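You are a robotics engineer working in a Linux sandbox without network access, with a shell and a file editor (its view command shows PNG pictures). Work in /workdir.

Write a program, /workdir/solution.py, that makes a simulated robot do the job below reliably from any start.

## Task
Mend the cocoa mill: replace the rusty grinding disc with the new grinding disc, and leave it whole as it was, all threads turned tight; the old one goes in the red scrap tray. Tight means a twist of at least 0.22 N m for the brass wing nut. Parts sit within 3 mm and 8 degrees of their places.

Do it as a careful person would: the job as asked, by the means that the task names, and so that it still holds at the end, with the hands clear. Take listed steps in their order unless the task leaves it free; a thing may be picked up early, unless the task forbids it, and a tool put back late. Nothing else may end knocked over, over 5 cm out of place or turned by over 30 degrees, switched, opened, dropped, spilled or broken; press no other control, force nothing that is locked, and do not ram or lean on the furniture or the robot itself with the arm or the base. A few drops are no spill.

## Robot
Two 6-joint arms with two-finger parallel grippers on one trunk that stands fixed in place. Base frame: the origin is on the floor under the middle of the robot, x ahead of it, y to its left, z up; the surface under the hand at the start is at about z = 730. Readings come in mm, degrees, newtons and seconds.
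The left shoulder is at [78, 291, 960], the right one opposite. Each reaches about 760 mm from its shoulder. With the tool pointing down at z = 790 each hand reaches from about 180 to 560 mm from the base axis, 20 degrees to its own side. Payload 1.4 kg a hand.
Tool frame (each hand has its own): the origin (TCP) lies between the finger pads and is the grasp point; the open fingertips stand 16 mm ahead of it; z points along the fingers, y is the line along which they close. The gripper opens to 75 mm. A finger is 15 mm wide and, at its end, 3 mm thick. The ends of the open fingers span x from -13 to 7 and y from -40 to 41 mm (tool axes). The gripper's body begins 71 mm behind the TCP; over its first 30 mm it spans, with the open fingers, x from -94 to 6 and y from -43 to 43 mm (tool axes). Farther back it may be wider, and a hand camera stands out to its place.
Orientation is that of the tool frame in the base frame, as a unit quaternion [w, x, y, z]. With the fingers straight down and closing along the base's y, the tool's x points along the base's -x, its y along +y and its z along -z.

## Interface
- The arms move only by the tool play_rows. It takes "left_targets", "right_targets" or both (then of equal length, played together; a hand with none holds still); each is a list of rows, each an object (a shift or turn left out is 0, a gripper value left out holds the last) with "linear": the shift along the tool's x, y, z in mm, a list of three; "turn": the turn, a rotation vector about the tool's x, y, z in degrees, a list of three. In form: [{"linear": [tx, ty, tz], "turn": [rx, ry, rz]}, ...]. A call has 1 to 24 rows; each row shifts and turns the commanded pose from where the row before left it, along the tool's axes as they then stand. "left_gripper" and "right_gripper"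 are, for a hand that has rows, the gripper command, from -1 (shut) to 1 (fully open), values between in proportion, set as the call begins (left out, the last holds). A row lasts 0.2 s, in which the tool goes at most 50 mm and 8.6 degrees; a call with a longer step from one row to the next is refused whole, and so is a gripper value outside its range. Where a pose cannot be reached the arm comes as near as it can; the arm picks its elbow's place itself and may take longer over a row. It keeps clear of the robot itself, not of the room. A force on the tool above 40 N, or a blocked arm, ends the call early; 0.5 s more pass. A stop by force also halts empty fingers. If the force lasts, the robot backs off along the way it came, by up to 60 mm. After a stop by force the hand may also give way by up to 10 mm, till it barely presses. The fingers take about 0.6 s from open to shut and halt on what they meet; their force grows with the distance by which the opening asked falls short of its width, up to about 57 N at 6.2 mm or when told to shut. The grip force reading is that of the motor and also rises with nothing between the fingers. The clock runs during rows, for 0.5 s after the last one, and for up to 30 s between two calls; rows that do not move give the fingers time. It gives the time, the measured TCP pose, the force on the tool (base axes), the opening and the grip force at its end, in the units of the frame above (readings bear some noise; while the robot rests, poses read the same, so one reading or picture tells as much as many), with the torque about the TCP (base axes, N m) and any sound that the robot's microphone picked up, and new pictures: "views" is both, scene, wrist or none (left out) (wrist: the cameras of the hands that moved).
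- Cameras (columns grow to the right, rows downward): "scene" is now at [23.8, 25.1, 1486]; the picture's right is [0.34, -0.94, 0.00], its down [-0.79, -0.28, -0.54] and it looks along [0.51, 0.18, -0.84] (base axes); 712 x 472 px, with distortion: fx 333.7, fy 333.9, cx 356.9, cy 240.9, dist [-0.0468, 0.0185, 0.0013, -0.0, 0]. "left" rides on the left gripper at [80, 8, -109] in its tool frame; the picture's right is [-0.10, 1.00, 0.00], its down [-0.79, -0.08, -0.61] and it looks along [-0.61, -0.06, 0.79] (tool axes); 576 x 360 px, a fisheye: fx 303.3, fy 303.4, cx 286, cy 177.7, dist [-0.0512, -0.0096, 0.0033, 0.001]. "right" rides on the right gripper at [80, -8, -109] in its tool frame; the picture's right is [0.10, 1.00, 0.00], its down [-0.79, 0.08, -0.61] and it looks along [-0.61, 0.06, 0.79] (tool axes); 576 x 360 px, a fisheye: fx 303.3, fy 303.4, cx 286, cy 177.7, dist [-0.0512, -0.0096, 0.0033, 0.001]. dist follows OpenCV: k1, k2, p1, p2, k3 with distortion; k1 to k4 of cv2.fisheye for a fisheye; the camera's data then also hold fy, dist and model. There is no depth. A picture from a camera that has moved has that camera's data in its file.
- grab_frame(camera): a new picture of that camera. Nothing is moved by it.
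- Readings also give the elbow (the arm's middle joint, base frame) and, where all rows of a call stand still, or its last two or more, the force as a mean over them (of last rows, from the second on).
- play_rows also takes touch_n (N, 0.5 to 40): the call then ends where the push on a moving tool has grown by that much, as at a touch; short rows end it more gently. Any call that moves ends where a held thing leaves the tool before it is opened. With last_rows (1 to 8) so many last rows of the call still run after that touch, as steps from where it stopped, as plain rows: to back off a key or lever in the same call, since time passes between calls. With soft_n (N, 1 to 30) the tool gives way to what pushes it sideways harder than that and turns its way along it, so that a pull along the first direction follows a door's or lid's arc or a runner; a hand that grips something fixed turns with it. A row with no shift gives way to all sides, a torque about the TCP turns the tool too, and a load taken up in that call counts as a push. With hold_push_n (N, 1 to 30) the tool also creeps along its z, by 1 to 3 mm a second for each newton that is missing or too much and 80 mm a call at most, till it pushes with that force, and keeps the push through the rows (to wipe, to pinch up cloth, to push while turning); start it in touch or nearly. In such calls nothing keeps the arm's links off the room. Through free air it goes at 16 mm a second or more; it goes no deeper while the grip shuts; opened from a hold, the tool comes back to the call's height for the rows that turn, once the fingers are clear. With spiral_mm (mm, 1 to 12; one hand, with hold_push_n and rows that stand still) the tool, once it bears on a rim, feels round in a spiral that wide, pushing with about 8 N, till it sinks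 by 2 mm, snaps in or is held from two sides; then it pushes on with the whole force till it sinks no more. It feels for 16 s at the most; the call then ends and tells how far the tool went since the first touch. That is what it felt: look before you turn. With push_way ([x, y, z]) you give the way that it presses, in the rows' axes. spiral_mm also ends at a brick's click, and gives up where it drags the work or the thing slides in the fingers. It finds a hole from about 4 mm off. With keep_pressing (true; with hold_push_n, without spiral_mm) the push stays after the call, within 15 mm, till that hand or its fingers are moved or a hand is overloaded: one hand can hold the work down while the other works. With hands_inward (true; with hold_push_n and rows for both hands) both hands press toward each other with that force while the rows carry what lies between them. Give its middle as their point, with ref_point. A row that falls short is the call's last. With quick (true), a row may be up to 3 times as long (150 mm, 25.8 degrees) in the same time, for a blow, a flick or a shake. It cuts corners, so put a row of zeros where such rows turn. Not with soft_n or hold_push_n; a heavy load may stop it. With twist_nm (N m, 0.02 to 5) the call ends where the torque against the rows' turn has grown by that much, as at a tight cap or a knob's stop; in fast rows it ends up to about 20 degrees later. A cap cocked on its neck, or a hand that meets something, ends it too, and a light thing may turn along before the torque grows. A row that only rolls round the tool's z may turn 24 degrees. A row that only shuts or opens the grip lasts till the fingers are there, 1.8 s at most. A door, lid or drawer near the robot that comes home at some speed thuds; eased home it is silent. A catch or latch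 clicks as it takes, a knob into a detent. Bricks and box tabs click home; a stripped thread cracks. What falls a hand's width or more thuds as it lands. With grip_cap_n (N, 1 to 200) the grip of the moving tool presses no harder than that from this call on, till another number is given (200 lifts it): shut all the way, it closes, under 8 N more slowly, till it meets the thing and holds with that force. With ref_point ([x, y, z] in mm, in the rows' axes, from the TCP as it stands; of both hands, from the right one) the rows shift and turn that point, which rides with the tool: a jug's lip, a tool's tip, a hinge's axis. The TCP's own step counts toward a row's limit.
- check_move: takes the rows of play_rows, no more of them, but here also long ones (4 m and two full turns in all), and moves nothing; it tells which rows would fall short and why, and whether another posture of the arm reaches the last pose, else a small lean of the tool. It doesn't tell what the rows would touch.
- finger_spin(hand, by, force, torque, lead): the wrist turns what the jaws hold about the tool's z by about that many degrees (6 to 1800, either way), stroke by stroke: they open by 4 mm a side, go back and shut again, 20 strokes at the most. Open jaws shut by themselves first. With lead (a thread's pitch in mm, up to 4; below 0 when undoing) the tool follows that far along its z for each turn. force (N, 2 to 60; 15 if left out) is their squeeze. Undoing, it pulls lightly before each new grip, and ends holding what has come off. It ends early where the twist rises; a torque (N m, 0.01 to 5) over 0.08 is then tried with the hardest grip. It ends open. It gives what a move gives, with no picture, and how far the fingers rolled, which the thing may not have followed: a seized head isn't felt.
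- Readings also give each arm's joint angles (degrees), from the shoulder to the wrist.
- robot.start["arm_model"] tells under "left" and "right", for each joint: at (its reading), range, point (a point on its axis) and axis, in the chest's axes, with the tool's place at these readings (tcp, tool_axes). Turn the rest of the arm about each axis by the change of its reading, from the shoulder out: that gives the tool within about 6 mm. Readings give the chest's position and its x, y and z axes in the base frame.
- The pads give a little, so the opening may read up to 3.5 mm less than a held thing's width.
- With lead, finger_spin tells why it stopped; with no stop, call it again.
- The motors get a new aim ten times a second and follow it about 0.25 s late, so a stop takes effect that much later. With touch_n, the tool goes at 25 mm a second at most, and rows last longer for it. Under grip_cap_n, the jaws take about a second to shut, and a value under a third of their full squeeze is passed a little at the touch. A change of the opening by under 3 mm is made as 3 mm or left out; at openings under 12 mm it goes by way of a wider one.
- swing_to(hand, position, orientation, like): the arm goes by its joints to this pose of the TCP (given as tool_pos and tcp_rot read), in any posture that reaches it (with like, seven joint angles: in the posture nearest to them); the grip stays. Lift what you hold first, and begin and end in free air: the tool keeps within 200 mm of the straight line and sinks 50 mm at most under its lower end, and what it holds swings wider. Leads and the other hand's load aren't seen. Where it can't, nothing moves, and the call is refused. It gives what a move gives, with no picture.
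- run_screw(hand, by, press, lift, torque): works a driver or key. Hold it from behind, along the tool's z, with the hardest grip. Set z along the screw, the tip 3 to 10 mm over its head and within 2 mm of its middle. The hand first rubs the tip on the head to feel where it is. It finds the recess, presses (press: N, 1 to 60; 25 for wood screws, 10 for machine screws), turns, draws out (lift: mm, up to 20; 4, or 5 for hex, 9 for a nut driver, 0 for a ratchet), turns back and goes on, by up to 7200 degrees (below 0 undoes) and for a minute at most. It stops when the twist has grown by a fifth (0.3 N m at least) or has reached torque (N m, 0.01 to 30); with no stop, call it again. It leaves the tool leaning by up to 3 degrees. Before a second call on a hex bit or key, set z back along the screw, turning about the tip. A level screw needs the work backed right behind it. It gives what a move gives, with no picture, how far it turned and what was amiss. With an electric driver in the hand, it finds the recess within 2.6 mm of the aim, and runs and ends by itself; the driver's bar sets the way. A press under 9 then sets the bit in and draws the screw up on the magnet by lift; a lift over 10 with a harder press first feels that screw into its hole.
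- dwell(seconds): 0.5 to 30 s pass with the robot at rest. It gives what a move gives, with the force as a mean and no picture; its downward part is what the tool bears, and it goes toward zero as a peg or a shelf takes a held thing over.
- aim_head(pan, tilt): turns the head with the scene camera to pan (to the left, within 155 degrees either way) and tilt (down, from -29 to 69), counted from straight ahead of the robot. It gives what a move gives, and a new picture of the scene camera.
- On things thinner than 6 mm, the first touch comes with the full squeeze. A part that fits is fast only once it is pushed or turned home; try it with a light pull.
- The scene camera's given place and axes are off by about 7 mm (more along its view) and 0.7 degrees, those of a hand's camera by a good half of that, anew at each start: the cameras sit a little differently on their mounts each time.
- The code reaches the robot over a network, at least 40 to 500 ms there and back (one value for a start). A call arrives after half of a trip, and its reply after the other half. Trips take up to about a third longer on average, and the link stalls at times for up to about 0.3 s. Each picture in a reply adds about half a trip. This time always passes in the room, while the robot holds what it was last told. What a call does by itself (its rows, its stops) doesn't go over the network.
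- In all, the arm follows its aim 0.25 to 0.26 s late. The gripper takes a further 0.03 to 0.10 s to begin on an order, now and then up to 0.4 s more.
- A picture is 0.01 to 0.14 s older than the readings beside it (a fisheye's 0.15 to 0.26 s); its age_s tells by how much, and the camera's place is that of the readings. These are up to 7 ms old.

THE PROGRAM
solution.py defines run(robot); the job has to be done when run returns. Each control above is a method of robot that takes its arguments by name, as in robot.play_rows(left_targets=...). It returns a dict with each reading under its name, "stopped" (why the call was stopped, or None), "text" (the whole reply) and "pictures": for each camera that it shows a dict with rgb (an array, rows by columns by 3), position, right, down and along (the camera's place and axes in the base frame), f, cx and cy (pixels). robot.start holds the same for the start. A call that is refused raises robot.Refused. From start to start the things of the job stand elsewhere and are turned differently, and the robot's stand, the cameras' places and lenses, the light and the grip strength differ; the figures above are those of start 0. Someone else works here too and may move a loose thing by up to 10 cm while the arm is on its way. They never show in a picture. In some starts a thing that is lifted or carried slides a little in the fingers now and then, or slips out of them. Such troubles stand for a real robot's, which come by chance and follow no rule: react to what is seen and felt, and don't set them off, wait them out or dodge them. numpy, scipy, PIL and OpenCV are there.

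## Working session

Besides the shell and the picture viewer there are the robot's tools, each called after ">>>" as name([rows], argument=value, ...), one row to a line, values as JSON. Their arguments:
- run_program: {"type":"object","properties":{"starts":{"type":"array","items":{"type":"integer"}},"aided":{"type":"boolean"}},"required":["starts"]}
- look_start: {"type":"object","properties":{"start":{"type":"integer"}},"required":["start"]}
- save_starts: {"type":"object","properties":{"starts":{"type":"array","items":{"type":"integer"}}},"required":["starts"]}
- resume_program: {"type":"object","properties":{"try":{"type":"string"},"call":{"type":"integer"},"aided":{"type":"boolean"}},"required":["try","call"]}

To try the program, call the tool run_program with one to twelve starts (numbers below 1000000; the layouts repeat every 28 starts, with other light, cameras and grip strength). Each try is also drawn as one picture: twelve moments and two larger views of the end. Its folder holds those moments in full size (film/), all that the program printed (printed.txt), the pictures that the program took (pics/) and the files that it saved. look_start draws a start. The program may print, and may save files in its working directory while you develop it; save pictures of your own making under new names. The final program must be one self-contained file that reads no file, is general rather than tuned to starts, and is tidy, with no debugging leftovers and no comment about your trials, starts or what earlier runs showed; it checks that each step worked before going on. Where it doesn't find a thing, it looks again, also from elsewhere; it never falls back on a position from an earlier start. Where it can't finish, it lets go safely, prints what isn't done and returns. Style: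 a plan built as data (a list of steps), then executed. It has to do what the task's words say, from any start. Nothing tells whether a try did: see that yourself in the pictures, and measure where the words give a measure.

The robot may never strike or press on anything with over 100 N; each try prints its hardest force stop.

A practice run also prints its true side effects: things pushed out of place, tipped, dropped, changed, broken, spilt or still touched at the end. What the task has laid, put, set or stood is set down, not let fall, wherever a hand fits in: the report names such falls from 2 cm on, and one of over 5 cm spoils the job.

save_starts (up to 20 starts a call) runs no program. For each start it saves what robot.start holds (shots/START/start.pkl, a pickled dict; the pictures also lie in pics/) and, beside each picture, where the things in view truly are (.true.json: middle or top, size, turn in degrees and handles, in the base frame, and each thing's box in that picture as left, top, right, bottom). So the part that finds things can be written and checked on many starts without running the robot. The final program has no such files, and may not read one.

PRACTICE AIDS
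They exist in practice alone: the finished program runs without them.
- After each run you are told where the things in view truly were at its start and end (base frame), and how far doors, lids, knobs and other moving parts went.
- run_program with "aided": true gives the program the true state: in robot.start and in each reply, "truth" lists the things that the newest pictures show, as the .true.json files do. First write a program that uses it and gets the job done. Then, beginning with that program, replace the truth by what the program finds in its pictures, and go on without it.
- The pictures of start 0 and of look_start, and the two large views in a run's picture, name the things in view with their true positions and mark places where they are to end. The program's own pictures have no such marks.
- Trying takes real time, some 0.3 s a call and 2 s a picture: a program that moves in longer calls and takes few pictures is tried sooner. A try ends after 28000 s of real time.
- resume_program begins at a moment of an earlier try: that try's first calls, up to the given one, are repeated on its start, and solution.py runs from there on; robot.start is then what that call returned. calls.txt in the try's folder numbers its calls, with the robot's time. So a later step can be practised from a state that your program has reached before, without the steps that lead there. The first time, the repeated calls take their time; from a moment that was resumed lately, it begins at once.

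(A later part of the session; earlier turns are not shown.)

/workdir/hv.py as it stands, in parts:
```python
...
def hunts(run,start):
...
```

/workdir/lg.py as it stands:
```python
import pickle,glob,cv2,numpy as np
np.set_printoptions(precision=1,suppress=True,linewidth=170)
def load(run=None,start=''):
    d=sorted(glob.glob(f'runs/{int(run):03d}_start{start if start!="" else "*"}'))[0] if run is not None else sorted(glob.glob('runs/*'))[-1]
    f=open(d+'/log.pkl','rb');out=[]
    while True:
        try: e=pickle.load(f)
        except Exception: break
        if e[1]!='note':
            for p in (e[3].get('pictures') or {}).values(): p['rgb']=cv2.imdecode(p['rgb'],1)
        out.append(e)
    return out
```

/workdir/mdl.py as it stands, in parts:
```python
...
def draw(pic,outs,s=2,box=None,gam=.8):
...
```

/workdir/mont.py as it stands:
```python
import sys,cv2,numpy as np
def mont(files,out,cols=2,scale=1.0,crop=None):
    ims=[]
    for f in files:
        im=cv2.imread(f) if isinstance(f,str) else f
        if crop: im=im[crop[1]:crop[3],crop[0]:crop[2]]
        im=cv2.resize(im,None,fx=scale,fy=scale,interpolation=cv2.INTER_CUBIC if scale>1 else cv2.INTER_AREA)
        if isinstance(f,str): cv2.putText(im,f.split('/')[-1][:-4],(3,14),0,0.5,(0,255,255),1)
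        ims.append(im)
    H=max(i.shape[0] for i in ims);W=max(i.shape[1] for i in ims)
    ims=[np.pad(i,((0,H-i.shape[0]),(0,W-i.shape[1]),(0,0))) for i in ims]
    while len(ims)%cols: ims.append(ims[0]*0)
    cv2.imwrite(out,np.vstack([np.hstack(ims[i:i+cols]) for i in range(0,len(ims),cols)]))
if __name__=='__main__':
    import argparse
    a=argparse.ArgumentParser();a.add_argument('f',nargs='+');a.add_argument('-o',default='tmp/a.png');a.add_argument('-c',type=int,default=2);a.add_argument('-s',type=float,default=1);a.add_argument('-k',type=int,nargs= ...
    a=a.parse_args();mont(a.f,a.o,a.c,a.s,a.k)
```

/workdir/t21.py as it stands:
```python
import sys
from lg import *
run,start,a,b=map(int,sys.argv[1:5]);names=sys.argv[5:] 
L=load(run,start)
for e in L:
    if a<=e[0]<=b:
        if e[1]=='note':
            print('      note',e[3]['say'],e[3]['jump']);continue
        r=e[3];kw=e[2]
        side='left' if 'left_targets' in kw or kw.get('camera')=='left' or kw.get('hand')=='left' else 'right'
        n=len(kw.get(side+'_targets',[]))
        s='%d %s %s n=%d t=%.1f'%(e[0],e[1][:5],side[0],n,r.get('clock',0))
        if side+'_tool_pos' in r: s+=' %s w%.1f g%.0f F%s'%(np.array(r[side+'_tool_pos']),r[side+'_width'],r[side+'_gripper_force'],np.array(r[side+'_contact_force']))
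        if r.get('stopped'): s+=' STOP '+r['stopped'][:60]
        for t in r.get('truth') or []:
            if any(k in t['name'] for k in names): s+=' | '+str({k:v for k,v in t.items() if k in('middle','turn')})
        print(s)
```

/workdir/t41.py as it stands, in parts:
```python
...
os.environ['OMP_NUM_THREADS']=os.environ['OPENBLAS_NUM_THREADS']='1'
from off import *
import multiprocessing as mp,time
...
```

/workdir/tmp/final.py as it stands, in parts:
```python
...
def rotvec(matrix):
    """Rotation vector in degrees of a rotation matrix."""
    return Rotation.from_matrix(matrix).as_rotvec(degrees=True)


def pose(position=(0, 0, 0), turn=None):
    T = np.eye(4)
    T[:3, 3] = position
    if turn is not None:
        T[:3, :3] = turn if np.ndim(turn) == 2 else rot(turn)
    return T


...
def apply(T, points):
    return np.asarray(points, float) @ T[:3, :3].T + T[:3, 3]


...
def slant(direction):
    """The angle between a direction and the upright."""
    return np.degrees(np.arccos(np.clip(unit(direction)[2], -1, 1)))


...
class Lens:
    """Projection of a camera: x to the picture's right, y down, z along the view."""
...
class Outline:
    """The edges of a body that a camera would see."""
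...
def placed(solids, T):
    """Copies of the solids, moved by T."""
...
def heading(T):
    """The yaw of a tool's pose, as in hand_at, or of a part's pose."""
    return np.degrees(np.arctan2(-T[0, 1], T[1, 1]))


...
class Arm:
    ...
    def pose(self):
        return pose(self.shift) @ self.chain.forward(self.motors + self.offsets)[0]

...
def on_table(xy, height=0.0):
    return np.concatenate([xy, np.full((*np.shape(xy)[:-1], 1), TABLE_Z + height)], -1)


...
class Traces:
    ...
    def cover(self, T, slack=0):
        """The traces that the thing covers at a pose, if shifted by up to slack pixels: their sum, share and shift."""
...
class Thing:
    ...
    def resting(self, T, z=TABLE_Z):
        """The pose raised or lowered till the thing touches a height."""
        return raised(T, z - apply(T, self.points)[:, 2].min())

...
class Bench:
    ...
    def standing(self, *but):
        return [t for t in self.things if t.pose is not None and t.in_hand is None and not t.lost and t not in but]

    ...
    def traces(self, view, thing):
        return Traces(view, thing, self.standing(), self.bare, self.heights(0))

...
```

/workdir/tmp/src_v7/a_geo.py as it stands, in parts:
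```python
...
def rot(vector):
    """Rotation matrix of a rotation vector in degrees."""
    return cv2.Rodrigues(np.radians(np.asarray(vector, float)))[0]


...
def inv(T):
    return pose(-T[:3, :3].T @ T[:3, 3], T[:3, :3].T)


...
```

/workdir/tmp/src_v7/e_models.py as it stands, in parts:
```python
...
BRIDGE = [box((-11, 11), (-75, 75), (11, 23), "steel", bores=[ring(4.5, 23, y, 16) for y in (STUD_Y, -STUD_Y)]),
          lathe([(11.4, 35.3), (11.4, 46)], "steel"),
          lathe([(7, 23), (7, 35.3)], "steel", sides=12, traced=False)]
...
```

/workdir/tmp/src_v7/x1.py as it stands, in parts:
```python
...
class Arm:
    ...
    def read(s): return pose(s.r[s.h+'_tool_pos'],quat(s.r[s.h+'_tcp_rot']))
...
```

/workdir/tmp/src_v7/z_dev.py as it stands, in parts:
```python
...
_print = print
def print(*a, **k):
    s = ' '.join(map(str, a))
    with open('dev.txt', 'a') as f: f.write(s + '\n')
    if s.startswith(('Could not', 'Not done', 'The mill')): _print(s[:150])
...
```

View /workdir/runs/042_start34/film.png

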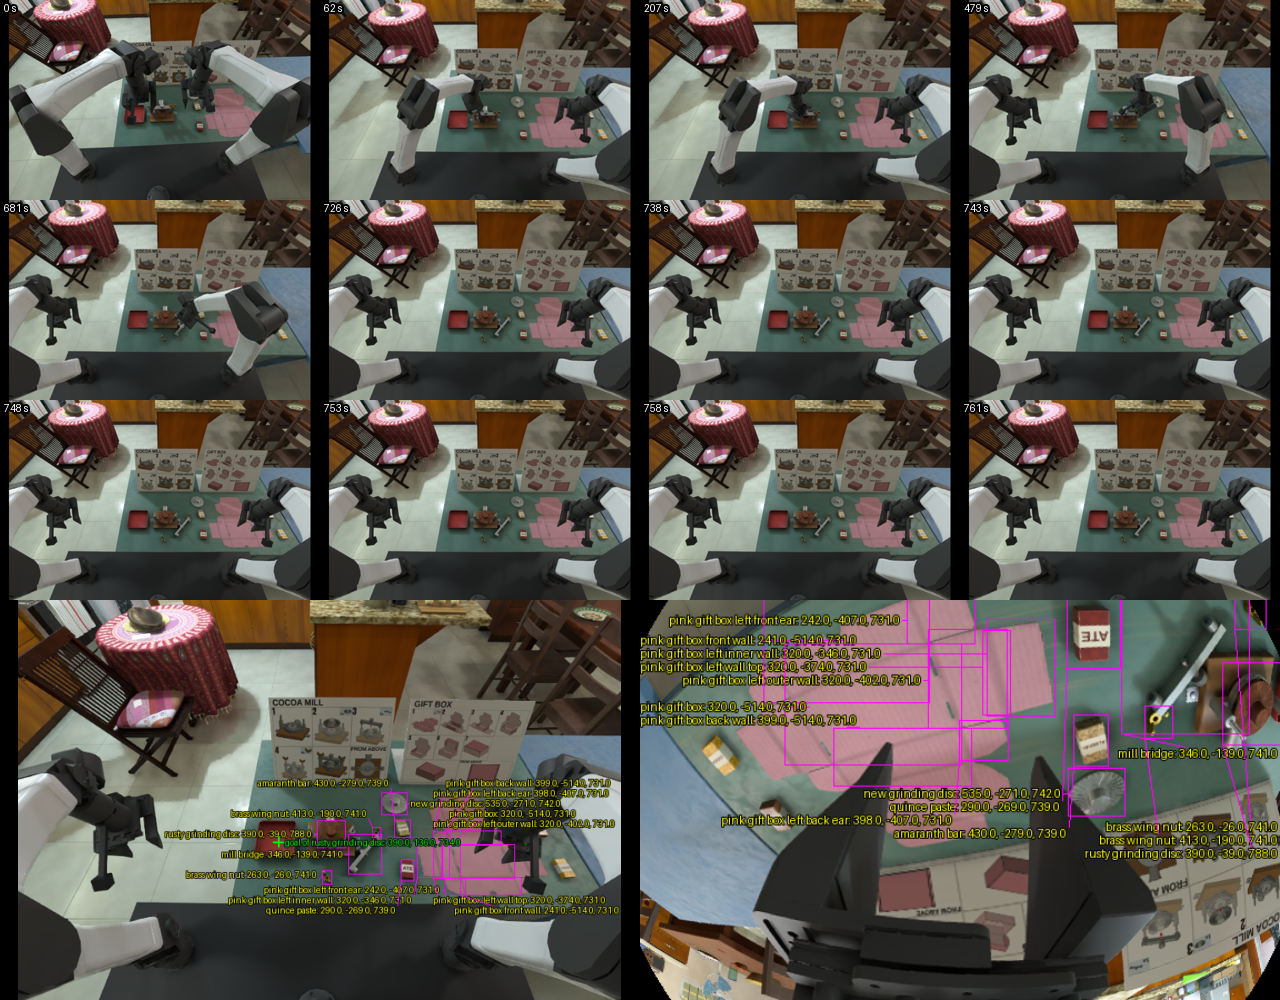

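```bash
cd /workdir && cat off.py t16.py && cat src/g_view.py && cat src/x12.py src/x11.py src/x10.py src/x9.py
```

```text
import pickle,glob,re,sys
src=''.join(open(f).read() for f in sorted(glob.glob('src/[a-y]_*.py')))
exec(src)
from lg import *
from mont import mont
class Fake:
    class Refused(Exception): pass
    def check_move(s,**k): return {'text':''}
    def note(s,*a,**k): pass
def offline(run,start,call):
    L=load(run,start);r=Fake();r.start={**L[0][3]}
    for e in L:
        if e[1]!='note' and e[0]<=call and 'left_tool_pos' in e[3]: r.start.update({k:v for k,v in e[3].items() if k.endswith(('pos','rot','angles','width'))})
    job,i=restore(r,glob.glob('runs/%03d_start%d/snap_%d.pkl'%(run,start,call))[0])
    for a in job.bench.arms: a.chain=Chain(L[0][3],a.side)
    return job
from mdl import *
import sys
L=load(int(sys.argv[1]),int(sys.argv[2]));calls=[int(a) for a in sys.argv[3:]]
SH={'mill':MILL,'new disc':disc_of('steel'),'rusty disc':disc_of('rust'),'bridge':BRIDGE,'first wing nut':NUT,'second wing nut':NUT,'scrap tray':TRAY}
pics={e[0]:e[3]['pictures'] for e in L if e[1]=='grab_frame'}
ims=[]
for e in L:
    if e[1]=='note' and e[2]=='look' and e[0] in calls:
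        k=e[3];p=pics[e[0]][k['side']];lens=Lens(p)
        sc={n:(SH[n],k['world']@T) for n,T in k['poses'].items() if T is not None}
        F=(fingers(k['width']),k['X'])
        outs=[Outline(lens,*sc[n],[F]+[v for m,v in sc.items() if m!=n]) for n in sc]
        im=draw(p,outs,2,(60,0,500,360));cv2.putText(im,'%d %s'%(e[0],k['say']),(3,16),0,.55,(0,255,255),1);ims.append(im)
        print(e[0],k['say'],k['jump'])
mont(ims,'tmp/a.png',2,1 if len(ims)<=4 else .7)


CELL = 3.0
GRID = np.dstack(np.meshgrid(np.arange(60, 780, CELL), np.arange(-560, 560, CELL), indexing="ij"))
TINTS = np.array([tint for name, tint in TINT.items() if name != "finger"])


def cells(points):
    """The rows and columns of the top view in which the points lie."""
    index = np.round((points[..., :2] - GRID[0, 0]) / CELL).astype(int).clip(0, np.array(GRID.shape[:2]) - 1)
    return index[..., 0], index[..., 1]


def on_table(xy, height=0.0):
    return np.concatenate([xy, np.full((*np.shape(xy)[:-1], 1), TABLE_Z + height)], -1)


def balanced(tint, on_top):
    """Tints against steel, by the table's colour, which prevails among those that on_top marks."""
    known = tint[on_top]
    table = np.median(known[known[:, 0] <= np.percentile(known[:, 0], 30)], 0)
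    for _ in range(3):
        apart = np.linalg.norm(known - table, axis=1)
        table = known[apart <= max(0.1, apart.min())].mean(0)
    return tint - table + TINT["table"][1:]


def likeness(tint):
    """The share that each of the materials has in explaining each tint."""
    like = np.exp(-np.linalg.norm(tint[..., None, :] - TINTS[:, 1:], axis=-1) / 0.05)
    return (like / like.sum(-1, keepdims=True)).astype(np.float32)


class View:
    """A picture, with what is known of where it was taken from: world carries the base frame into the camera's."""

    def __init__(self, picture, lens, world, ways, hand=()):
        self.photo, self.lens = Photo(picture, lens), lens
        self.world, self.ways, self.hand = world, ways, list(hand)

    def scene(self, things):
        return self.hand + [(thing.solids, self.world @ thing.pose) for thing in things]

    def fit(self, solids, T, shift=0.0, turn=0.0, among=()):
        """The best fit of a body near the pose T; it may be off by shift and turn, along and about its own axes."""
        own = doubt(self.world @ T, shift, turn)
        ways = np.hstack([self.ways, own[:, np.abs(own).any(0)]])
        return search(self.photo, solids, self.world @ T, ways, self.scene(among))

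    def accept(self, fit):
        """Correct the view by a fit and return the body's pose."""
        self.world = nudged(self.world, self.ways @ fit.z[:6])
        left, modes = np.linalg.eigh(fit.covariance[:6, :6])
        self.ways = self.ways @ modes * np.sqrt(np.clip(4 * left, 0, 1))
        return inv(self.world) @ fit.pose

    def top(self, height=0.0, among=()):
        """The picture's tints as from above, against steel, and where neither the hand nor a known thing hides them."""
        P = apply(self.world, on_table(GRID, height))
        pixels = self.lens.project(P)
        shown = self.lens.shows(pixels) & (unit(P)[..., 2] > 0.55) & (inv(self.world)[2, 3] - TABLE_Z
                                                                       > 0.35 * np.linalg.norm(P, axis=-1))
        shown[shown] = cast(self.scene(among), unit(P[shown]))[2] < 0
        return balanced(self.photo.sample(self.photo.features, pixels)[..., 1:], shown), shown

    def candidates(self, solids, poses, radius, among=(), count=3):
        """Shift each of the poses over the table, by up to radius, to where the body's colours fit best."""
        height = min(np.ptp(apply(poses[0], np.vstack([s.corners for s in solids]))[:, 2]) / 2, 14)
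        tint, shown = self.top(height, among)
        like = likeness(tint) * shown[..., None]
        size = max(np.linalg.norm(s.corners, axis=1).max() for s in solids) + 20
        steps = np.arange(-int(size / CELL), int(size / CELL) + 1) * CELL
        patch = np.dstack(np.meshgrid(steps, steps, indexing="ij"))
        found = []
        for T in poses:
            rays = unit(apply(self.world, on_table(patch + T[:2, 3], height))).reshape(-1, 3)
            _, seen, body = cast([(solids, self.world @ T)], rays)
            seen, body = seen.reshape(*patch.shape[:2], 3), (body == 0).reshape(patch.shape[:2])
            rim = ndimage.binary_dilation(body, iterations=3) & ~ndimage.binary_dilation(body)
            score = 0
            for k, material in enumerate(TINTS):
                weight = 0.65 * (body & (seen == material).all(-1)) / body.sum() if k else 0.35 * rim / rim.sum()
                if weight.any():
                    score = score + cv2.filter2D(like[..., k], -1, weight, borderType=cv2.BORDER_CONSTANT)
            score = score * (np.linalg.norm(GRID - T[:2, 3], axis=-1) < radius)
            for _ in range(2):
                best = np.unravel_index(score.argmax(), score.shape)
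                found.append((score[best], pose((*GRID[best], T[2, 3]), T[:3, :3])))
                score[np.linalg.norm(GRID - GRID[best], axis=-1) < 30] = 0
        return sorted(found, key=lambda item: -item[0])[:count]


class Traces:
    """Where a view shows the colour of a missing thing, though something else should be there."""

    def __init__(self, view, thing, among, bare, top):
        self.view, self.thing, self.among, self.top = view, thing, among, top
        self.table = []  #dev
        lens, camera = view.lens, inv(view.world)
        shape = (lens.height, lens.width)
        hits = cast(view.scene(among), lens.rays().reshape(-1, 3))
        depth, tint, body = (each.reshape(shape + each.shape[1:]) for each in hits)
        self.eye, self.rays = camera[:3, 3], lens.rays() @ camera[:3, :3].T
        self.depth = np.minimum(depth, (self.eye[2] - TABLE_Z) / np.maximum(-self.rays[..., 2], 0.01))
        self.points = self.eye + self.rays * self.depth[..., None]
        shown = (self.rays[..., 2] < -0.3) & (view.photo.rgb.max(2) > 14) & ~ndimage.binary_dilation(
            tint[..., 0] < 0, iterations=4)
        like = likeness(balanced(view.photo.features[..., 1:], shown & (body < 0)))
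        expected = (like * (tint[..., None, :] == TINTS).all(-1)).sum(-1)
        gain = like[..., (TINTS == thing.solids[0].tint).all(1).argmax()] - expected
        plain = (body >= 0) | bare[cells(self.points)]
        self.gain = (np.where(plain | (gain < 0), gain, 0.15 * gain) * shown).astype(np.float32)

    def blobs(self, near, radius, count):
        """The pixels in the middle of the strongest traces within radius of a point."""
        sigma = self.view.lens.focal[0] * self.thing.size / 3 / np.linalg.norm(on_table(near[:2]) - self.eye)
        strength = cv2.GaussianBlur(np.maximum(self.gain, 0), (0, 0), sigma)
        strength *= np.linalg.norm(self.points[..., :2] - near[:2], axis=-1) < radius
        rows, columns = np.nonzero((strength == ndimage.maximum_filter(strength, int(3 * sigma))) & (strength > 0.03))
        return [(rows[k], columns[k]) for k in np.argsort(-strength[rows, columns])[:count]]

    def landings(self, R, ray):
        """Poses with the thing's middle on a ray: where it first meets something, and where it meets the table."""
        points = (self.thing.points[::2] - self.thing.middle) @ R.T
        heights = TABLE_Z - points[:, 2].min() + np.arange(0, 100, 3)
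        middles = self.eye + np.outer((heights - self.eye[2]) / min(ray[2], -0.1), ray)
        moved = middles[:, None] + points
        blocked = np.flatnonzero((self.top[cells(moved)] > moved[..., 2] + 3).any(1))
        first = blocked.max(initial=0)
        return [pose(middles[k] - R @ self.thing.middle, R) for k in {0, first * (first > 2)}]

    def cover(self, T, slack=0):
        """The traces that the thing covers at a pose, if shifted by up to slack pixels: their sum, share and shift."""
        lens, seen = self.view.lens, self.view.world @ T
        mask = np.zeros(self.gain.shape, np.uint8)
        for solid in self.thing.solids:
            corners = np.round(4 * lens.project(apply(seen, solid.corners))).astype(np.int32)
            cv2.fillConvexPoly(mask, cv2.convexHull(corners), 1, shift=2)
        x, y, w, h = cv2.boundingRect(mask)
        if w * h == 0:
            return 0.0, 0.0, np.zeros(2)
        left, top = max(x - slack, 0), max(y - slack, 0)
        window = np.s_[top:y + h + slack, left:x + w + slack]
        in_sight = self.depth[window] > np.linalg.norm(apply(seen, self.thing.middle)) - self.thing.size / 2
        sums = cv2.matchTemplate(self.gain[window] * in_sight, mask[y:y + h, x:x + w].astype(np.float32), cv2.TM_CCORR)
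        _, best, _, place = cv2.minMaxLoc(sums)
        return best, best / mask.sum(), np.add(place, (left - x, top - y))

    def explain(self, pixels, guesses):
        """The fit that best explains the traces at the pixels, trying every attitude and the guessed poses."""
        view, thing, tried = self.view, self.thing, []
        for pixel, R in itertools.product(pixels, thing.attitudes()):
            slack = int(view.lens.focal[0] * thing.size / self.depth[pixel])
            for T in self.landings(R, self.rays[pixel]):
                total, _, shift = self.cover(T, slack)
                tried.append((total, R, T[2, 3], shift + pixel[::-1]))
        tried.sort(key=lambda item: -item[0])
        upright, others = ([item for item in tried if (item[1][2, 2] > 0.1) == up] for up in (True, False))
        for _, R, z, pixel in upright[:9] + others[:12]:
            ray = inv(view.world)[:3, :3] @ view.lens.ray(pixel)
            guesses = [*guesses, min(self.landings(R, ray), key=lambda T: abs(T[2, 3] - z))]
        fits = thing.plausible(view, [thing.fit_askew(view, T, 2, self.among) for T in guesses])
        if not fits:
            return None
        covers = [self.cover(inv(view.world) @ fit.pose) for fit in fits]
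        most = max(1, *(total for total, _, _ in covers))
        self.table = sorted([(fit.score + 0.5 * c[0] / most, fit.score, c[0], c[1], inv(view.world) @ fit.pose) for fit, c in zip(fits, covers)], key=lambda r: -r[0])  #dev
        fit, (_, share, _) = max(zip(fits, covers), key=lambda item: item[0].score + 0.5 * item[1][0] / most)
        return fit if fit.score + min(0.2, share / 2) > 0.61 else None
def probe(job):
    b=job.bench
    arm=b.arms[1];b.rest(arm);b.rest(b.arms[0])
    T=hand_at((260,-150,800),90,0);b.travel(arm,T)
    r=b.robot.play_rows(**arm.rows(arm.within_row_limits([hand_at((180,-150,800),90,0)],1)))
    t=r['text'];print('The mill',r['stopped'],r['right_tool_pos'])
    for l in t.split('\n'):
        if not l.startswith(('left_','right_','chest','head','clock')): print('The mill',l[:140]);print('The mill',l[140:280])
    arm.take(r);arm.swing(hand_at((300,-150,880),60,0))
PLAN[9:]=[('probe',probe)]
def upturn(job):
    b,h=job.bench,job.hands;d=b.new
    def truth(): return [(t['centre'],t['tilt']) for t in b.robot.truth if 'new' in t['name']]
    for _ in range(3):
        b.chart();arm=b.arms[1];yaw=arm.bearing(d.pose[:3,3])
        lean=next(l for l in (-30,-20,-10,0) if arm.room(over(d.grip_pose(yaw,l),45))>2)
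        h.approach(arm,d,yaw,lean);h.close_on(arm,d);h.lift(arm,25)
        p=np.array([*SPOT,TABLE_Z+125.]);b.travel(arm,hand_at(p,arm.bearing(p),40));arm.move(hand_at(p,arm.bearing(p),min(84,110+lean)));print("lean",lean)
        arm.grip(75);h.let_go(arm);d.lost=True;arm.move(hand_at(p+UP*30,arm.bearing(p),30))
        job.recover();print('The mill: drop',d.pose[:3,3],slant(d.pose[:3,2]),truth())
        if d.askew: break
def flip(job):
    b,h=job.bench,job.hands;d=b.new
    if d.askew: h.set_aside(h.take(d,b.free_places))
    print('The mill: now',d.pose[:3,3],slant(d.pose[:3,2]),[(t['centre'],t['tilt']) for t in b.robot.truth if 'new' in t['name']])
PLAN[STEP:]=[('upturn',upturn),('flip',flip)]
ATTEMPTS=4
def after_slip(job):
    b=job.bench
    for a in b.arms:
        a.aim,a.goal=a.read,a.pose
        side=np.sign(a.chain.base[1]);a.swing(hand_at((260, side * 400, 950), side * 20))
    b.old.lost,b.old.mounted=True,False;b.old.pose=pose((437,83,860))
    job.recover()
PLAN[4:]=[('recover',after_slip),PLAN[4],PLAN[-1]]
def probe(job):
    b=job.bench;b.head_view();texts=set()
    arm=b.arms[1]
    for y in (-250,-150,-75,0,80):
        for yaw,lean in ((0,0),(0,35),(90,0),(-45,10),(180-60,0),(60,-30)):
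            row=[]
            for z in (742,790):
              last=None
              for x in range(300,150,-15):
                T=hand_at((x,y,z),yaw,lean)
                if arm.room(T)<0: last='ik%d'%x;break
                t=b.robot.check_move(**arm.rows([hand_at((330,y,900),yaw,lean),T]))['text']
                if 'short' in t:
                    W=apply(T,hand_points(60));j=W[:,0].argmin();last='%d(%d,%d,%d)'%(x,*W[j]);texts.add(t[:330]);break
              row.append(last)
            print(y,yaw,lean,row)
    print(list(texts)[:3])
PLAN[3:]=[('probe',probe)]
```

```bash
cd /workdir && cat > t45.py <<'E'
from off import *
from mdl import draw
L=load(42,34)
pics={e[0]:e[3]['pictures'] for e in L if e[1]=='grab_frame'}
for e in L:
    if e[1]=='note' and e[2]=='hunt':
        k=e[3];side,p=list(pics[e[0]].items())[0];lens=Lens(p)
        for r in k['table'][:8]: _print('%.2f %.2f %.0f %.2f'%r[:4],r[4][:3,3].round(1),'tilt %.0f'%slant(r[4][:3,2]),'low %.1f'%(apply(r[4],np.vstack([s.corners for s in BRIDGE]))[:,2].min()-730))
        T=k['table'][0][4]
        ims=[draw(p,[],2,(100,0,480,300)),draw(p,[Outline(lens,BRIDGE,k['world']@T,[])],2,(100,0,480,300))]
        mont(ims,'tmp/a.png',2,1)
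E
sed -i 's/^from off import \*/from off import *\nimport builtins;_print=builtins.print/' t45.py; python3 t45.py; cat mdl.py | head -30
```

```text
1.16 0.66 2188 0.64 [ 341.1 -144.9  733.4] tilt 63 low -5.4
1.15 0.66 2173 0.63 [ 341.  -144.9  733.5] tilt 63 low -5.0
1.01 0.59 1803 0.39 [ 336.3 -151.5  743.2] tilt 87 low 1.9
1.00 0.59 1799 0.39 [ 336.4 -151.7  743.4] tilt 87 low 1.7
0.94 0.57 1620 0.33 [ 335.5 -154.1  748. ] tilt 90 low 4.6
0.92 0.51 1821 0.44 [ 338.1 -153.3  753.1] tilt 59 low 1.0
0.91 0.56 1516 0.30 [ 335.4 -157.3  753.1] tilt 90 low -1.9
0.86 0.55 1392 0.27 [ 327.6 -151.9  755.5] tilt 91 low -7.9
for f in 'a_geo b_cam c_shape d_fit e_models'.split(): exec(open(f'src/{f}.py').read())
from lg import *
from mont import mont
import time,pickle
def quat(q): return Rotation.from_quat([q[1],q[2],q[3],q[0]]).as_matrix()
NOM={'left':pose((80,8,-109.5),(-28.45,-31.39,91.77)),'right':pose((80,-7.5,-109.1),(-30.6,-27.72,81.1))}
WHOLE=MILL+placed(BRIDGE,pose((0,0,66)))+placed(NUT,pose((0,64,89)))+placed(NUT,pose((0,-64,89)))+placed(disc_of('rust'),pose((0,0,46)))
def draw(pic,outs,s=2,box=None,gam=.8):
    im=np.clip((pic['rgb'][...,::-1]/255.)**gam*255,0,255).astype(np.uint8)
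    box=box or (0,0,im.shape[1],im.shape[0])
    im=cv2.resize(im[box[1]:box[3],box[0]:box[2]],None,fx=s,fy=s,interpolation=cv2.INTER_CUBIC)
    for o,c in zip(outs,[(255,255,0),(255,0,255),(0,255,255),(0,255,0),(0,0,255)]*3):
        for u in (o.pixels if hasattr(o,'pixels') else o):
            x,y=np.round((u-box[:2]+.5)*s-.5).astype(int)
            if 0<=x<im.shape[1]-1 and 0<=y<im.shape[0]-1: im[y:y+2,x:x+2]=c
    return im
```

View /workdir/tmp/a.png

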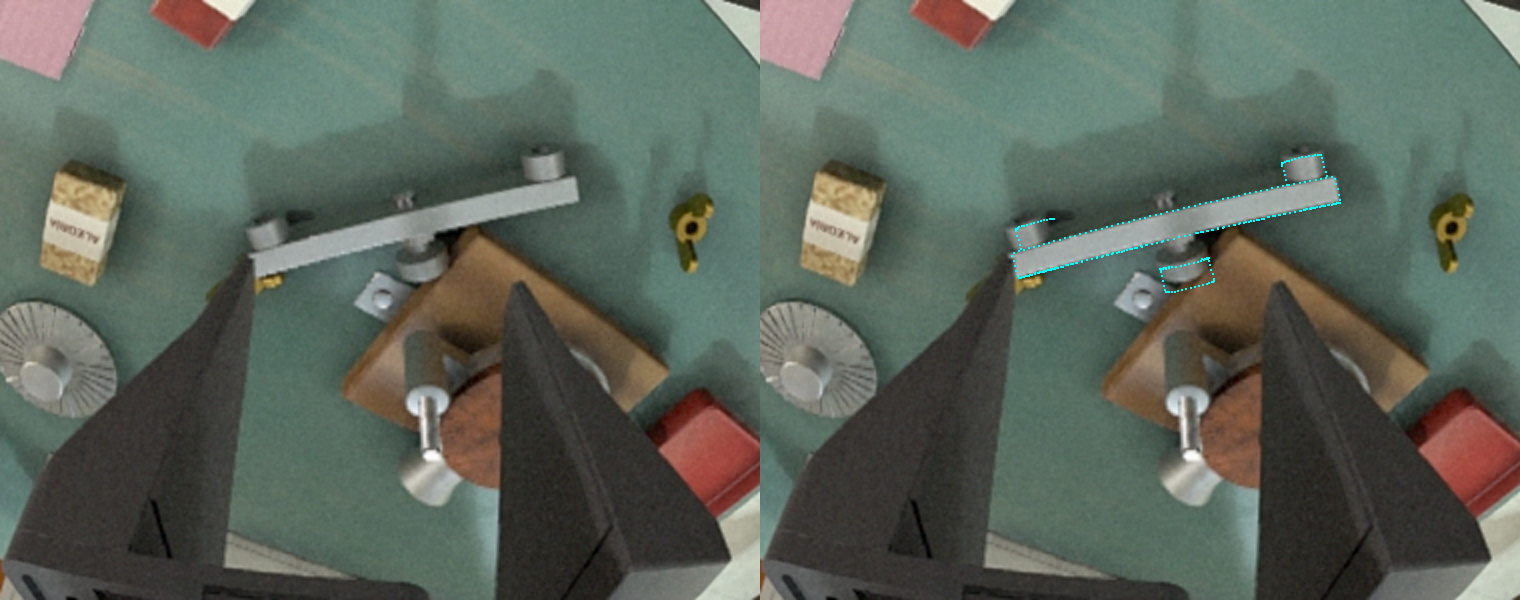

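```bash
cd /workdir && grep -H "hunt [0-9]* bridge\|take [0-9]* bridge.*askew\|lowered bridge.*tilt [1-9]" runs/*/dev.txt | sed 's/runs.//; s/.dev.txt://' | cut -c1-150 | tail -40; echo; grep -H "held thing left" runs/0[234]*/dev.txt | sed 's/runs.//; s/.dev.txt:Could not//; s/: stopped.*//' | sort | uniq | tr '\n' ';'; cat src/d_fit.py | sed -n '60,136p'
```

```text
040_start33  hunt 634 bridge [ 436.1 -220.4  847.7] | 0.67 0.17 532 0.14 [ 228.  -205.5  814.9] tilt 97 False
040_start33  hunt 643 bridge [441.3 -99.8 779.4] | 0.63 0.20 539 0.18 [654.5  64.1 833.5] tilt 45 False
040_start33  hunt 646 bridge [486.6 -28.2 751. ] | 0.68 0.18 372 0.07 [ 464.1 -189.9  872. ] tilt 147 False
040_start33  hunt 649 bridge [ 436.1 -220.4  847.7] | 0.67 0.36 280 0.14 [ 236.  -447.7  762. ] tilt 39 False
040_start33  hunt 657 bridge [ 379.9 -489.   730. ] | 0.61 0.11 1286 0.14 [ 329.4 -510.6  783.1] tilt 46 False
040_start33  hunt 660 bridge [ 551.5 -579.3  730. ] | 0.57 0.07 1000 0.14 [ 409.9 -656.   771.7] tilt 25 False
040_start33  hunt 669 bridge [ 436.1 -220.4  847.7] | -65.50 0.51 -132 -0.03 [ 507.7 -147.5  775.9] tilt 121 False
040_start33  hunt 678 bridge [439.7 -99.9 777.1] | 0.68 0.21 315 0.11 [ 685.6 -245.1  871.1] tilt 130 False
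040_start33  hunt 681 bridge [486.9 -28.2 750.7] | 0.72 0.22 635 0.20 [645.2  69.6 813.2] tilt 118 False
040_start33  hunt 690 bridge [ 434.1 -101.7  781.5] | 0.68 0.18 647 0.36 [701.4 118.8 783.2] tilt 120 False
040_start33  hunt 693 bridge [486.6 -28.3 751. ] | -36.90 0.57 -75 -0.11 [ 434.5 -228.6  852.1] tilt 8 False
040_start33  hunt 696 bridge [ 436.1 -220.4  847.7] | 0.65 0.17 526 0.14 [ 223.8 -196.7  832.1] tilt 166 False
040_start33  hunt 705 bridge [ 434.1 -101.7  781.5] | 0.65 0.16 562 0.18 [673.   29.9 839. ] tilt 87 False
040_start33  hunt 708 bridge [486.6 -28.3 751. ] | 0.68 0.18 348 0.07 [ 458.1 -196.7  869.5] tilt 149 False
040_start33  hunt 711 bridge [ 436.1 -220.4  847.7] | 0.67 0.36 275 0.14 [ 234.8 -451.6  760.7] tilt 39 False
040_start33  hunt 719 bridge [ 379.9 -488.9  730. ] | 0.61 0.11 1249 0.14 [ 329.6 -510.8  782.3] tilt 45 False
040_start33  hunt 722 bridge [ 551.5 -579.3  730. ] | 0.60 0.12 882 0.14 [ 449.7 -592.4  795.2] tilt 157 False
040_start33  hunt 731 bridge [ 436.1 -220.4  847.7] | 0.64 0.17 263 0.12 [ 653.2 -415.1  838.3] tilt 125 False
040_start33  hunt 740 bridge [ 431.2 -101.6  781.5] | 0.71 0.35 142 0.13 [336.4 332.3 783.7] tilt 105 False
040_start33  hunt 743 bridge [486.6 -28.3 751. ] | 0.71 0.21 659 0.22 [636.2  71.3 817.4] tilt 115 False
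040_start33  hunt 752 bridge [441.4 -99.8 779.4] | 0.65 0.15 695 0.35 [706.5 118.9 779.5] tilt 116 False
040_start33  hunt 755 bridge [486.8 -28.2 750.7] | -72.27 0.34 -145 -0.22 [ 439.  -230.4  849.8] tilt 2 False
040_start33  hunt 758 bridge [ 436.1 -220.4  847.7] | 0.64 0.15 517 0.14 [ 226.1 -199.1  811.6] tilt 89 False
040_start33  hunt 767 bridge [439.5 -99.9 777.5] | 0.65 0.15 602 0.18 [654.7  15.4 842.9] tilt 89 False
040_start33  hunt 770 bridge [486.6 -28.3 751. ] | 0.68 0.18 390 0.07 [ 464.1 -190.1  871.7] tilt 146 False
040_start33  hunt 773 bridge [ 436.1 -220.4  847.7] | 0.70 0.37 304 0.16 [ 231.  -459.9  753.2] tilt 39 False
040_start33  hunt 781 bridge [ 379.8 -486.2  730. ] | 0.61 0.11 1240 0.14 [ 329.3 -509.9  781.9] tilt 45 False
040_start33  hunt 784 bridge [ 551.4 -576.2  730. ] | 0.63 0.13 920 0.13 [ 443.6 -588.8  797.4] tilt 129 False
040_start33  hunt 793 bridge [ 436.1 -220.4  847.7] | 0.63 0.16 255 0.11 [ 660.1 -419.5  817. ] tilt 53 False
040_start33  hunt 802 bridge [441.3 -99.8 779.4] | 0.70 0.20 321 0.12 [ 683.9 -249.   872.4] tilt 132 False
040_start33  hunt 805 bridge [486.6 -28.2 751. ] | 0.73 0.24 643 0.23 [636.4  70.3 818.8] tilt 123 False
040_start33  hunt 814 bridge [441.4 -99.8 779.4] | 0.66 0.18 659 0.36 [703.6 118.9 782.9] tilt 120 False
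040_start33  hunt 817 bridge [486.7 -28.2 750.9] | 0.91 0.46 455 0.23 [236.6  25.  757.2] tilt 117 False
040_start33  hunt 820 bridge [ 436.1 -220.4  847.7] | 0.66 0.16 530 0.14 [ 205.  -181.3  809.2] tilt 89 False
040_start33  hunt 829 bridge [ 431.2 -101.5  781.5] | 0.65 0.15 581 0.18 [653.9  15.3 840.6] tilt 89 False
040_start33  hunt 832 bridge [486.6 -28.3 751. ] | 0.68 0.18 350 0.07 [ 458.2 -195.2  869.6] tilt 146 False
040_start33  hunt 835 bridge [ 436.1 -220.4  847.7] | 0.64 0.37 255 0.12 [ 236.3 -441.   762.4] tilt 39 False
040_start33  hunt 843 bridge [ 379.8 -488.9  730. ] | 0.60 0.10 1255 0.14 [ 342.5 -494.8  780.9] tilt 46 False
040_start33  hunt 846 bridge [ 551.3 -579.2  730. ] | 0.62 0.12 831 0.15 [ 450.4 -595.6  793.5] tilt 158 False
042_start34  hunt 294 bridge [ 318.6 -169.7  747.6] | 1.16 0.66 2188 0.64 [ 341.1 -144.9  733.4] tilt 63 True

022_start5 put the new disc on the spindle;023_start8 take off the bridge;024_start13 put the rusty disc in the scrap tray;024_start16 take off the bridge;030_start15 put the new disc on the spindle;030_start15 put the rusty disc in the scrap tray;039_start32 put the new disc on the spindle;039_start50 put the new disc on the spindle;040_start30 put the new disc on the spindle;040_start33 take off the bridge;042_start34 take off the bridge;042_start53 put the new disc on the spindle;def doubt(T, shift, turn):
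    """The ways in which a pose may be off: columns of (shift, turn about the camera), one sigma each.

    shift (mm) and turn (degrees) are given along and about the axes of the frame T."""
    shifts = T[:3, :3] * shift
    turns = T[:3, :3] * np.radians(turn)
    return np.block([[shifts, np.cross(T[:3, 3], turns.T).T], [np.zeros((3, 3)), turns]])


def nudged(T, twist):
    """The pose after a screw motion."""
    v, w = twist[:3], twist[3:]
    wv = np.cross(w, v)
    return pose(v + wv / 2 + np.cross(w, wv) / 6, np.degrees(w)) @ T


def pixel_rates(lens, P, ways):
    """How the pixels of the points move with each of the ways: points by 2 by ways."""
    motion = ways[:3].T[None] + np.cross(ways[3:].T[None], P[:, None])
    return ((lens.project(P[:, None] + 0.01 * motion) - lens.project(P)[:, None]) * 100).transpose(0, 2, 1)


class Fit:
    """The pose of a body in the camera's frame, drawn onto the edges of a photo."""

    def __init__(self, photo, solids, guess, ways, others=(), z=None, reaches=(4, 3, 2, 1.5, 1.2, 1.2)):
        z = np.zeros(ways.shape[1]) if z is None else z.copy()
        self.score, self.length, self.pose, self.z = 0.0, 0.0, guess, z
        for reach in reaches:
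            T = nudged(guess, ways @ z)
            outline = Outline(photo.lens, solids, T, others)
            if len(outline) < 12:
                return
            offset, trust = photo.match(outline, reach)
            J = np.einsum("ni,nik->nk", outline.normals, pixel_rates(photo.lens, apply(T, outline.points), ways))
            step = np.zeros(len(z))
            for _ in range(5):
                w = 2 * trust / (1 + ((offset - J @ step) / (0.7 * reach)) ** 2) ** 2 / max(1, reach / 2)
                H = (J.T * w) @ J + np.eye(len(z))
                step = np.linalg.solve(H, (J.T * w) @ offset - z)
            z += step
        self.pose = nudged(guess, ways @ z)
        self.outline = Outline(photo.lens, solids, self.pose, others)
        self.score, self.length = photo.score(self.outline), self.outline.weights.sum()
        self.covariance = np.linalg.inv(H)

    @property
    def merit(self):
        return self.score - 0.002 * self.z @ self.z


def search(photo, solids, guess, ways, others=(), tries=4):
    """The best fit within three sigmas of the guess."""
    outline = Outline(photo.lens, solids, guess, others)
    if len(outline) < 12:
        return Fit(photo, solids, guess, ways, others)
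    J = pixel_rates(photo.lens, apply(guess, outline.points), ways)
    across = np.einsum("ni,nik->nk", outline.normals, J)
    power, modes = np.linalg.eigh((across.T * outline.weights) @ across / outline.weights.sum())
    spread, modes = np.sqrt(np.maximum(power[::-1], 0)), modes[:, ::-1]
    pitch = 1.5
    while np.prod(2 * np.floor(3 * spread / pitch) + 1) > 6000:
        pitch *= 1.1
    axes = [np.arange(-np.floor(3 * s / pitch), np.floor(3 * s / pitch) + 1) * pitch / max(s, 1e-6) for s in spread]
    grid = np.stack(np.meshgrid(*axes), -1).reshape(-1, len(axes))
    grid = grid[(grid ** 2).sum(1) <= 11] @ modes.T
    blur = float(np.clip(round(pitch * 0.8), 1, 4))
    merit = np.concatenate([
        outline.weights @ photo.evidence(outline, outline.pixels[:, None] + (J @ part.T).transpose(0, 2, 1), blur)
        for part in np.array_split(grid, 1 + len(grid) // 500)])
    merit = merit / outline.weights.sum() - 0.002 * (grid ** 2).sum(1)
    fits = []
    while len(fits) < tries and merit.max() > -1:
        z = grid[merit.argmax()]
        fits.append(Fit(photo, solids, guess, ways, others, z))
        merit[np.linalg.norm((grid - z) @ modes * spread, axis=1) < 2.1 * pitch] = -2
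    return max(fits, key=lambda fit: fit.merit)
```

```bash
cd /workdir && grep -H "hunt [0-9]* bridge.*True\|take [0-9]* bridge.*askew" runs/*/dev.txt | grep -v 040_start33 | sed 's/runs.//; s/.dev.txt://' | cut -c1-140 | tail -14; for r in 023_start8 024_start16 040_start33 042_start34; do echo $r; grep -A1 "held thing left" runs/$r/dev.txt | tail -1; done; python3 t21.py 42 34 276 283 | cut -c1-200; ls runs/023_start8/pics | tail -3; ls runs/024_start16/pics | tail -3
```

```text
020_start7  hunt 596 bridge [ 350.3 -199.3  856.9] | 1.18 0.69 3057 0.77 [ 337.9 -195.3  741.9] tilt 61 True
020_start7 take 609 bridge right swivel -17 lean 10 [ 337.9 -195.3  741.9] askew 61
020_start7  hunt 676 bridge [438.  -85.4 775. ] | 1.16 0.67 1503 0.61 [547.3 -10.  741.6] tilt 93 True
020_start7  hunt 738 bridge [437.9 -85.4 775.2] | 1.14 0.64 1483 0.59 [547.8  -9.9 742. ] tilt 96 True
023_start8  hunt 312 bridge [ 365.8 -177.3  829.5] | 1.16 0.68 2339 0.61 [ 351.4 -169.   746.9] tilt 100 True
023_start8 take 459 bridge right swivel 41 lean 17 [ 351.4 -169.   746.9] askew 100
023_start8  hunt 496 bridge [ 499.4 -278.2  730. ] | 1.23 0.73 3465 0.81 [ 498.7 -277.8  734. ] tilt 0 True
024_start16  hunt 348 bridge [440.7 -39.9 842. ] | 1.23 0.73 5181 0.60 [438.2 -40.7 794.8] tilt 1 True
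031_start23  hunt 456 bridge [436.1  15.6 730. ] | 0.96 0.46 774 0.32 [604.3 -58.1 759.2] tilt 51 True
031_start23  hunt 463 bridge [604.3 -58.1 759.2] | 0.97 0.61 1313 0.25 [609.5 -81.5 733.1] tilt 2 True
042_start34  hunt 294 bridge [ 318.6 -169.7  747.6] | 1.16 0.66 2188 0.64 [ 341.1 -144.9  733.4] tilt 63 True
023_start8
   at call 301
024_start16
   at call 337
040_start33
   at call 286
042_start34
   at call 282
276 play_ r n=4 t=667.4 [383.  -29.5 841.6] w23.0 g58 F[2.4 0.6 4.4]
277 play_ r n=12 t=670.5 [381.  -31.  883.7] w23.0 g58 F[ 0.6 -1.4 -6.6]
278 grab_ r n=0 t=0.0
      note 0.69/444 held 0.71 [-0.7 -0.6 -2. ]
279 check r n=2 t=0.0
280 play_ r n=20 t=677.2 [ 306.  -172.4  811.5] w22.9 g58 F[ 3.6  3.7 -4.1]
281 grab_ r n=0 t=0.0
      note 0.57/100 held 0.68 [-3.6  0.7  2.1]
282 play_ r n=7 t=679.9 [ 313.  -172.7  792.9] w0.0 g41 F[-0.3 -0.9  1.6] STOP stopped in row 6 (right hand): the held thing left the tool;
283 play_ r n=3 t=681.3 [ 314.  -172.6  793.2] w0.0 g41 F[-0.1 -0.3  0.2]
585_right.png
590_right.json
590_right.png
422_left.png
426_left.json
426_left.png
```

```bash
cd /workdir && ls t*.py | tr '\n' ' '; grep -l "'hunt'" t*.py; cat t29.py 2>/dev/null | head -30; sed -n 1,60p src/a_geo.py | grep -A4 "^def "
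```

```text
t1.py t10.py t11.py t12.py t13.py t14.py t15.py t16.py t17.py t18.py t19.py t2.py t20.py t21.py t22.py t23.py t24.py t25.py t26.py t27.py t28.py t29.py t3.py t30.py t31.py t32.py t33.py t34.py t35.py t36.py t37.py t38.py t39.py t4.py t40.py t41.py t42.py t43.py t44.py t45.py t5.py t6.py t7.py t8.py t9.py tab.py t45.py
from hv import *
np.set_printoptions(precision=1,suppress=True,linewidth=170)
import time
for run,start in ((24,13),(22,5),(19,7),(20,7),(23,8)):
  for n,b,v,p,thing,k,truth in hunts(run,start):
    if run==24 and n>460: break
    t=time.time();tr=b.traces(v,thing);fit=tr.explain(tr.blobs(k['point'],150,2),[thing.pose])
    T=inv(v.world)@fit.pose if fit else np.eye(4);old=k['table'][0]
    print(run,n,thing.name,'%.2f'%(fit.score if fit else 0),apply(T,thing.middle),'tilt %.0f'%slant(T[:3,2]),'| was %.2f %.0f'%(old[1],slant(old[4][:3,2])),'|',[(t['centre'],t['tilt']) for t in sorted(truth,key=lambda t:np.linalg.norm(t['centre']-T[:3,3]))[:1]],'%.0fs'%(time.time()-t))
def rot(vector):
    """Rotation matrix of a rotation vector in degrees."""
    return cv2.Rodrigues(np.radians(np.asarray(vector, float)))[0]


def rotvec(matrix):
    """Rotation vector in degrees of a rotation matrix."""
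    return Rotation.from_matrix(matrix).as_rotvec(degrees=True)


def pose(position=(0, 0, 0), turn=None):
    T = np.eye(4)
    T[:3, 3] = position
    if turn is not None:
        T[:3, :3] = turn if np.ndim(turn) == 2 else rot(turn)
--
def inv(T):
    return pose(-T[:3, :3].T @ T[:3, 3], T[:3, :3].T)


def apply(T, points):
    return np.asarray(points, float) @ T[:3, :3].T + T[:3, 3]


def unit(v):
    return v / np.maximum(np.linalg.norm(v, axis=-1, keepdims=True), 1e-9)


def bend(a, b):
    """The least turn that carries one direction into another."""
    axis = np.cross(a, b)
    return rot(unit(axis) * np.degrees(np.arctan2(np.linalg.norm(axis), np.dot(a, b))))

--
def slant(direction):
    """The angle between a direction and the upright."""
    return np.degrees(np.arccos(np.clip(unit(direction)[2], -1, 1)))


def wrap(angle, period=360.0):
    return (angle + period / 2) % period - period / 2


class Chain:
```

```bash
cd /workdir && cat hv.py && cat > t46.py <<'E'
from hv import *
np.set_printoptions(precision=1,suppress=True,linewidth=170)
for run,start in ((42,34),(20,7),(23,8),(31,23)):
  for n,b,v,p,thing,k,truth in hunts(run,start):
    if thing.name!='bridge' or k['table'][0][1]<0.55: continue
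    T=k['table'][0][4];tr=b.traces(v,thing);s=''
    print(run,n,'was %.2f %.0f tilt %.0f'%(k['table'][0][1],k['table'][0][2],slant(T[:3,2])),apply(T,thing.middle),[(t['centre'],t['tilt']) for t in sorted(truth,key=lambda t:np.linalg.norm(t['centre']-T[:3,3]))[:1]])
    for roll in (0,90,-90,180):
        R=rot((0,0,heading(T)))@rot((0,roll,0))
        if np.linalg.norm(rotvec(R@T[:3,:3].T))>45: continue
        S=thing.resting(pose(apply(T,thing.middle)-R@thing.middle,R))
        base=pose(on_table(apply(S,thing.middle)[:2]),(0,0,heading(T)))
        fit=v.fit(placed(thing.solids,inv(base)@S),base,(4,4,0),(0,0,3),b.standing(thing))
        F=inv(v.world)@fit.pose@inv(base)@S
        print('   ',roll,'%.2f'%fit.score,'%.0f %.2f'%tr.cover(F)[:2],apply(F,thing.middle),'%.0f'%slant(F[:3,2]))
        if run==42: mont([draw(p,[Outline(v.lens,BRIDGE,v.world@F,[])],2,(100,0,480,300))],'tmp/a.png',1,1)
E
python3 t46.py 2>&1 | tail -20
```

```text
from off import *
from mdl import draw
def hunts(run,start):
    L=load(run,start);pics={e[0]:e[3]['pictures'] for e in L if e[1]=='grab_frame'}
    r=Fake();r.start=pickle.load(open('/workdir/shots/0/start.pkl','rb'));job=Job(r);b=job.bench
    for i,e in enumerate(L):
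        if e[1]=='note' and e[2]=='hunt':
            k=e[3];side,p=list(pics[e[0]].items())[0];s=k['state']
            b.bare=np.unpackbits(s['bare'])[:b.bare.size].reshape(b.bare.shape)>0
            for t,d in zip(b.things,s['things']): t.__dict__.update({a:v for a,v in d.items() if a in('pose','in_hand','mounted','slack','lost','askew','upturned','width')})
            v=View(p,Lens(p),k['world'],k['ways'],[(fingers(s['widths'][side=='right']),k['hand'])])
            thing=[t for t in b.things if t.name==k['thing']][0]
            truth=[t for t in [f for f in L[:i] if f[1]!='note' and f[3].get('truth')][-1][3]['truth'] if thing.name.split()[-1] in t['name'] and thing.name[:3] in t['name']+'fir sec']
            yield e[0],b,v,p,thing,k,truth
def show(v,p,thing,T,b,gain=None,r=75):
    o=Outline(v.lens,thing.solids,v.world@T,v.scene(b.standing(thing)))
    c=v.lens.project(apply(v.world@T,thing.middle));r=int(max(45,thing.size*3.2));x,y=int(np.clip(c[0]-r,0,576-2*r)),int(np.clip(c[1]-r,0,360-2*r))
    im=cv2.resize(draw(p,[o],3,(x,y,x+2*r,y+2*r)),(300,300),interpolation=cv2.INTER_AREA)
    return im
if __name__=='__main__':
    ims=[]
    for n,b,v,p,thing,k,truth in hunts(int(sys.argv[1]),int(sys.argv[2])):
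        if len(sys.argv)>3 and str(n) not in sys.argv[3:]: continue
        tr=b.traces(v,thing);g=np.dstack([np.clip(-tr.gain,0,1)*90,np.clip(tr.gain,0,1)*255,np.clip(tr.gain,0,1)*255]).astype(np.uint8)
        ims.append(np.hstack([cv2.resize(np.ascontiguousarray(p['rgb'][...,::-1]),(480,300)),cv2.resize(g,(480,300)),show(v,p,thing,k['table'][0][4],b)]))
    mont(ims,'tmp/a.png',1,1)
Traceback (most recent call last):
  File "/workdir/t46.py", line 4, in <module>
    for n,b,v,p,thing,k,truth in hunts(run,start):
                                 ~~~~~^^^^^^^^^^^
  File "/workdir/hv.py", line 13, in hunts
    truth=[t for t in [f for f in L[:i] if f[1]!='note' and f[3].get('truth')][-1][3]['truth'] if thing.name.split()[-1] in t['name'] and thing.name[:3] in t['name']+'fir sec']
                      ~~~~~~~~~~~~~~~~~~~~~~~~~~~~~~~~~~~~~~~~~~~~~~~~~~~~~~~~^^^^
IndexError: list index out of range
```

```bash
cd /workdir && python3 - <<'E'
s=open('hv.py').read()
s=s.replace("[f for f in L[:i] if f[1]!='note' and f[3].get('truth')][-1][3]['truth']","([(0,0,0,{'truth':[]})]+[f for f in L[:i] if f[1]!='note' and f[3].get('truth')])[-1][3]['truth']")
open('hv.py','w').write(s)
E
python3 t46.py 2>&1 | tail -20
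```

```text
42 294 was 0.66 2188 tilt 63 [ 351.2 -133.4  741.3] []
    90 0.58 1716 0.37 [ 347.7 -138.3  742.3] 90
20 596 was 0.69 3057 tilt 61 [ 353.  -194.7  750.1] [([370.0, -205.0, 750.0], 60)]
    90 0.39 2379 0.55 [ 349.8 -195.   741.5] 90
20 676 was 0.67 1503 tilt 93 [530.5  -6.5 740.6] [([531.0, -13.0, 741.0], 88)]
    90 0.67 1481 0.57 [530.   -6.8 741.4] 90
20 679 was 0.64 336 tilt 89 [529.9  -3.4 742. ] [([531.0, -13.0, 741.0], 88)]
    90 0.64 321 0.07 [529.8  -3.5 742.4] 89
20 738 was 0.64 1483 tilt 96 [531.   -6.4 740.2] [([531.0, -13.0, 741.0], 88)]
    90 0.65 1448 0.54 [529.9  -6.7 741.3] 90
20 741 was 0.63 276 tilt 88 [530.4  -4.1 741.9] [([531.0, -13.0, 741.0], 88)]
    90 0.63 268 0.06 [530.1  -4.3 742.6] 89
23 312 was 0.68 2339 tilt 100 [ 343.  -183.7  743.9] [([339.0, -197.0, 741.0], 88)]
    90 0.60 2575 0.59 [ 342.1 -185.   741.9] 90
23 496 was 0.73 3465 tilt 0 [ 498.9 -277.6  751.2] [([498.0, -284.0, 753.0], 0)]
    0 0.72 3480 0.82 [ 499.3 -277.6  750. ] 0
31 463 was 0.61 1313 tilt 2 [608.7 -81.3 750.4] [([602.0, -74.0, 753.0], 0)]
    0 0.61 1292 0.24 [608.6 -81.3 750.4] 2
```

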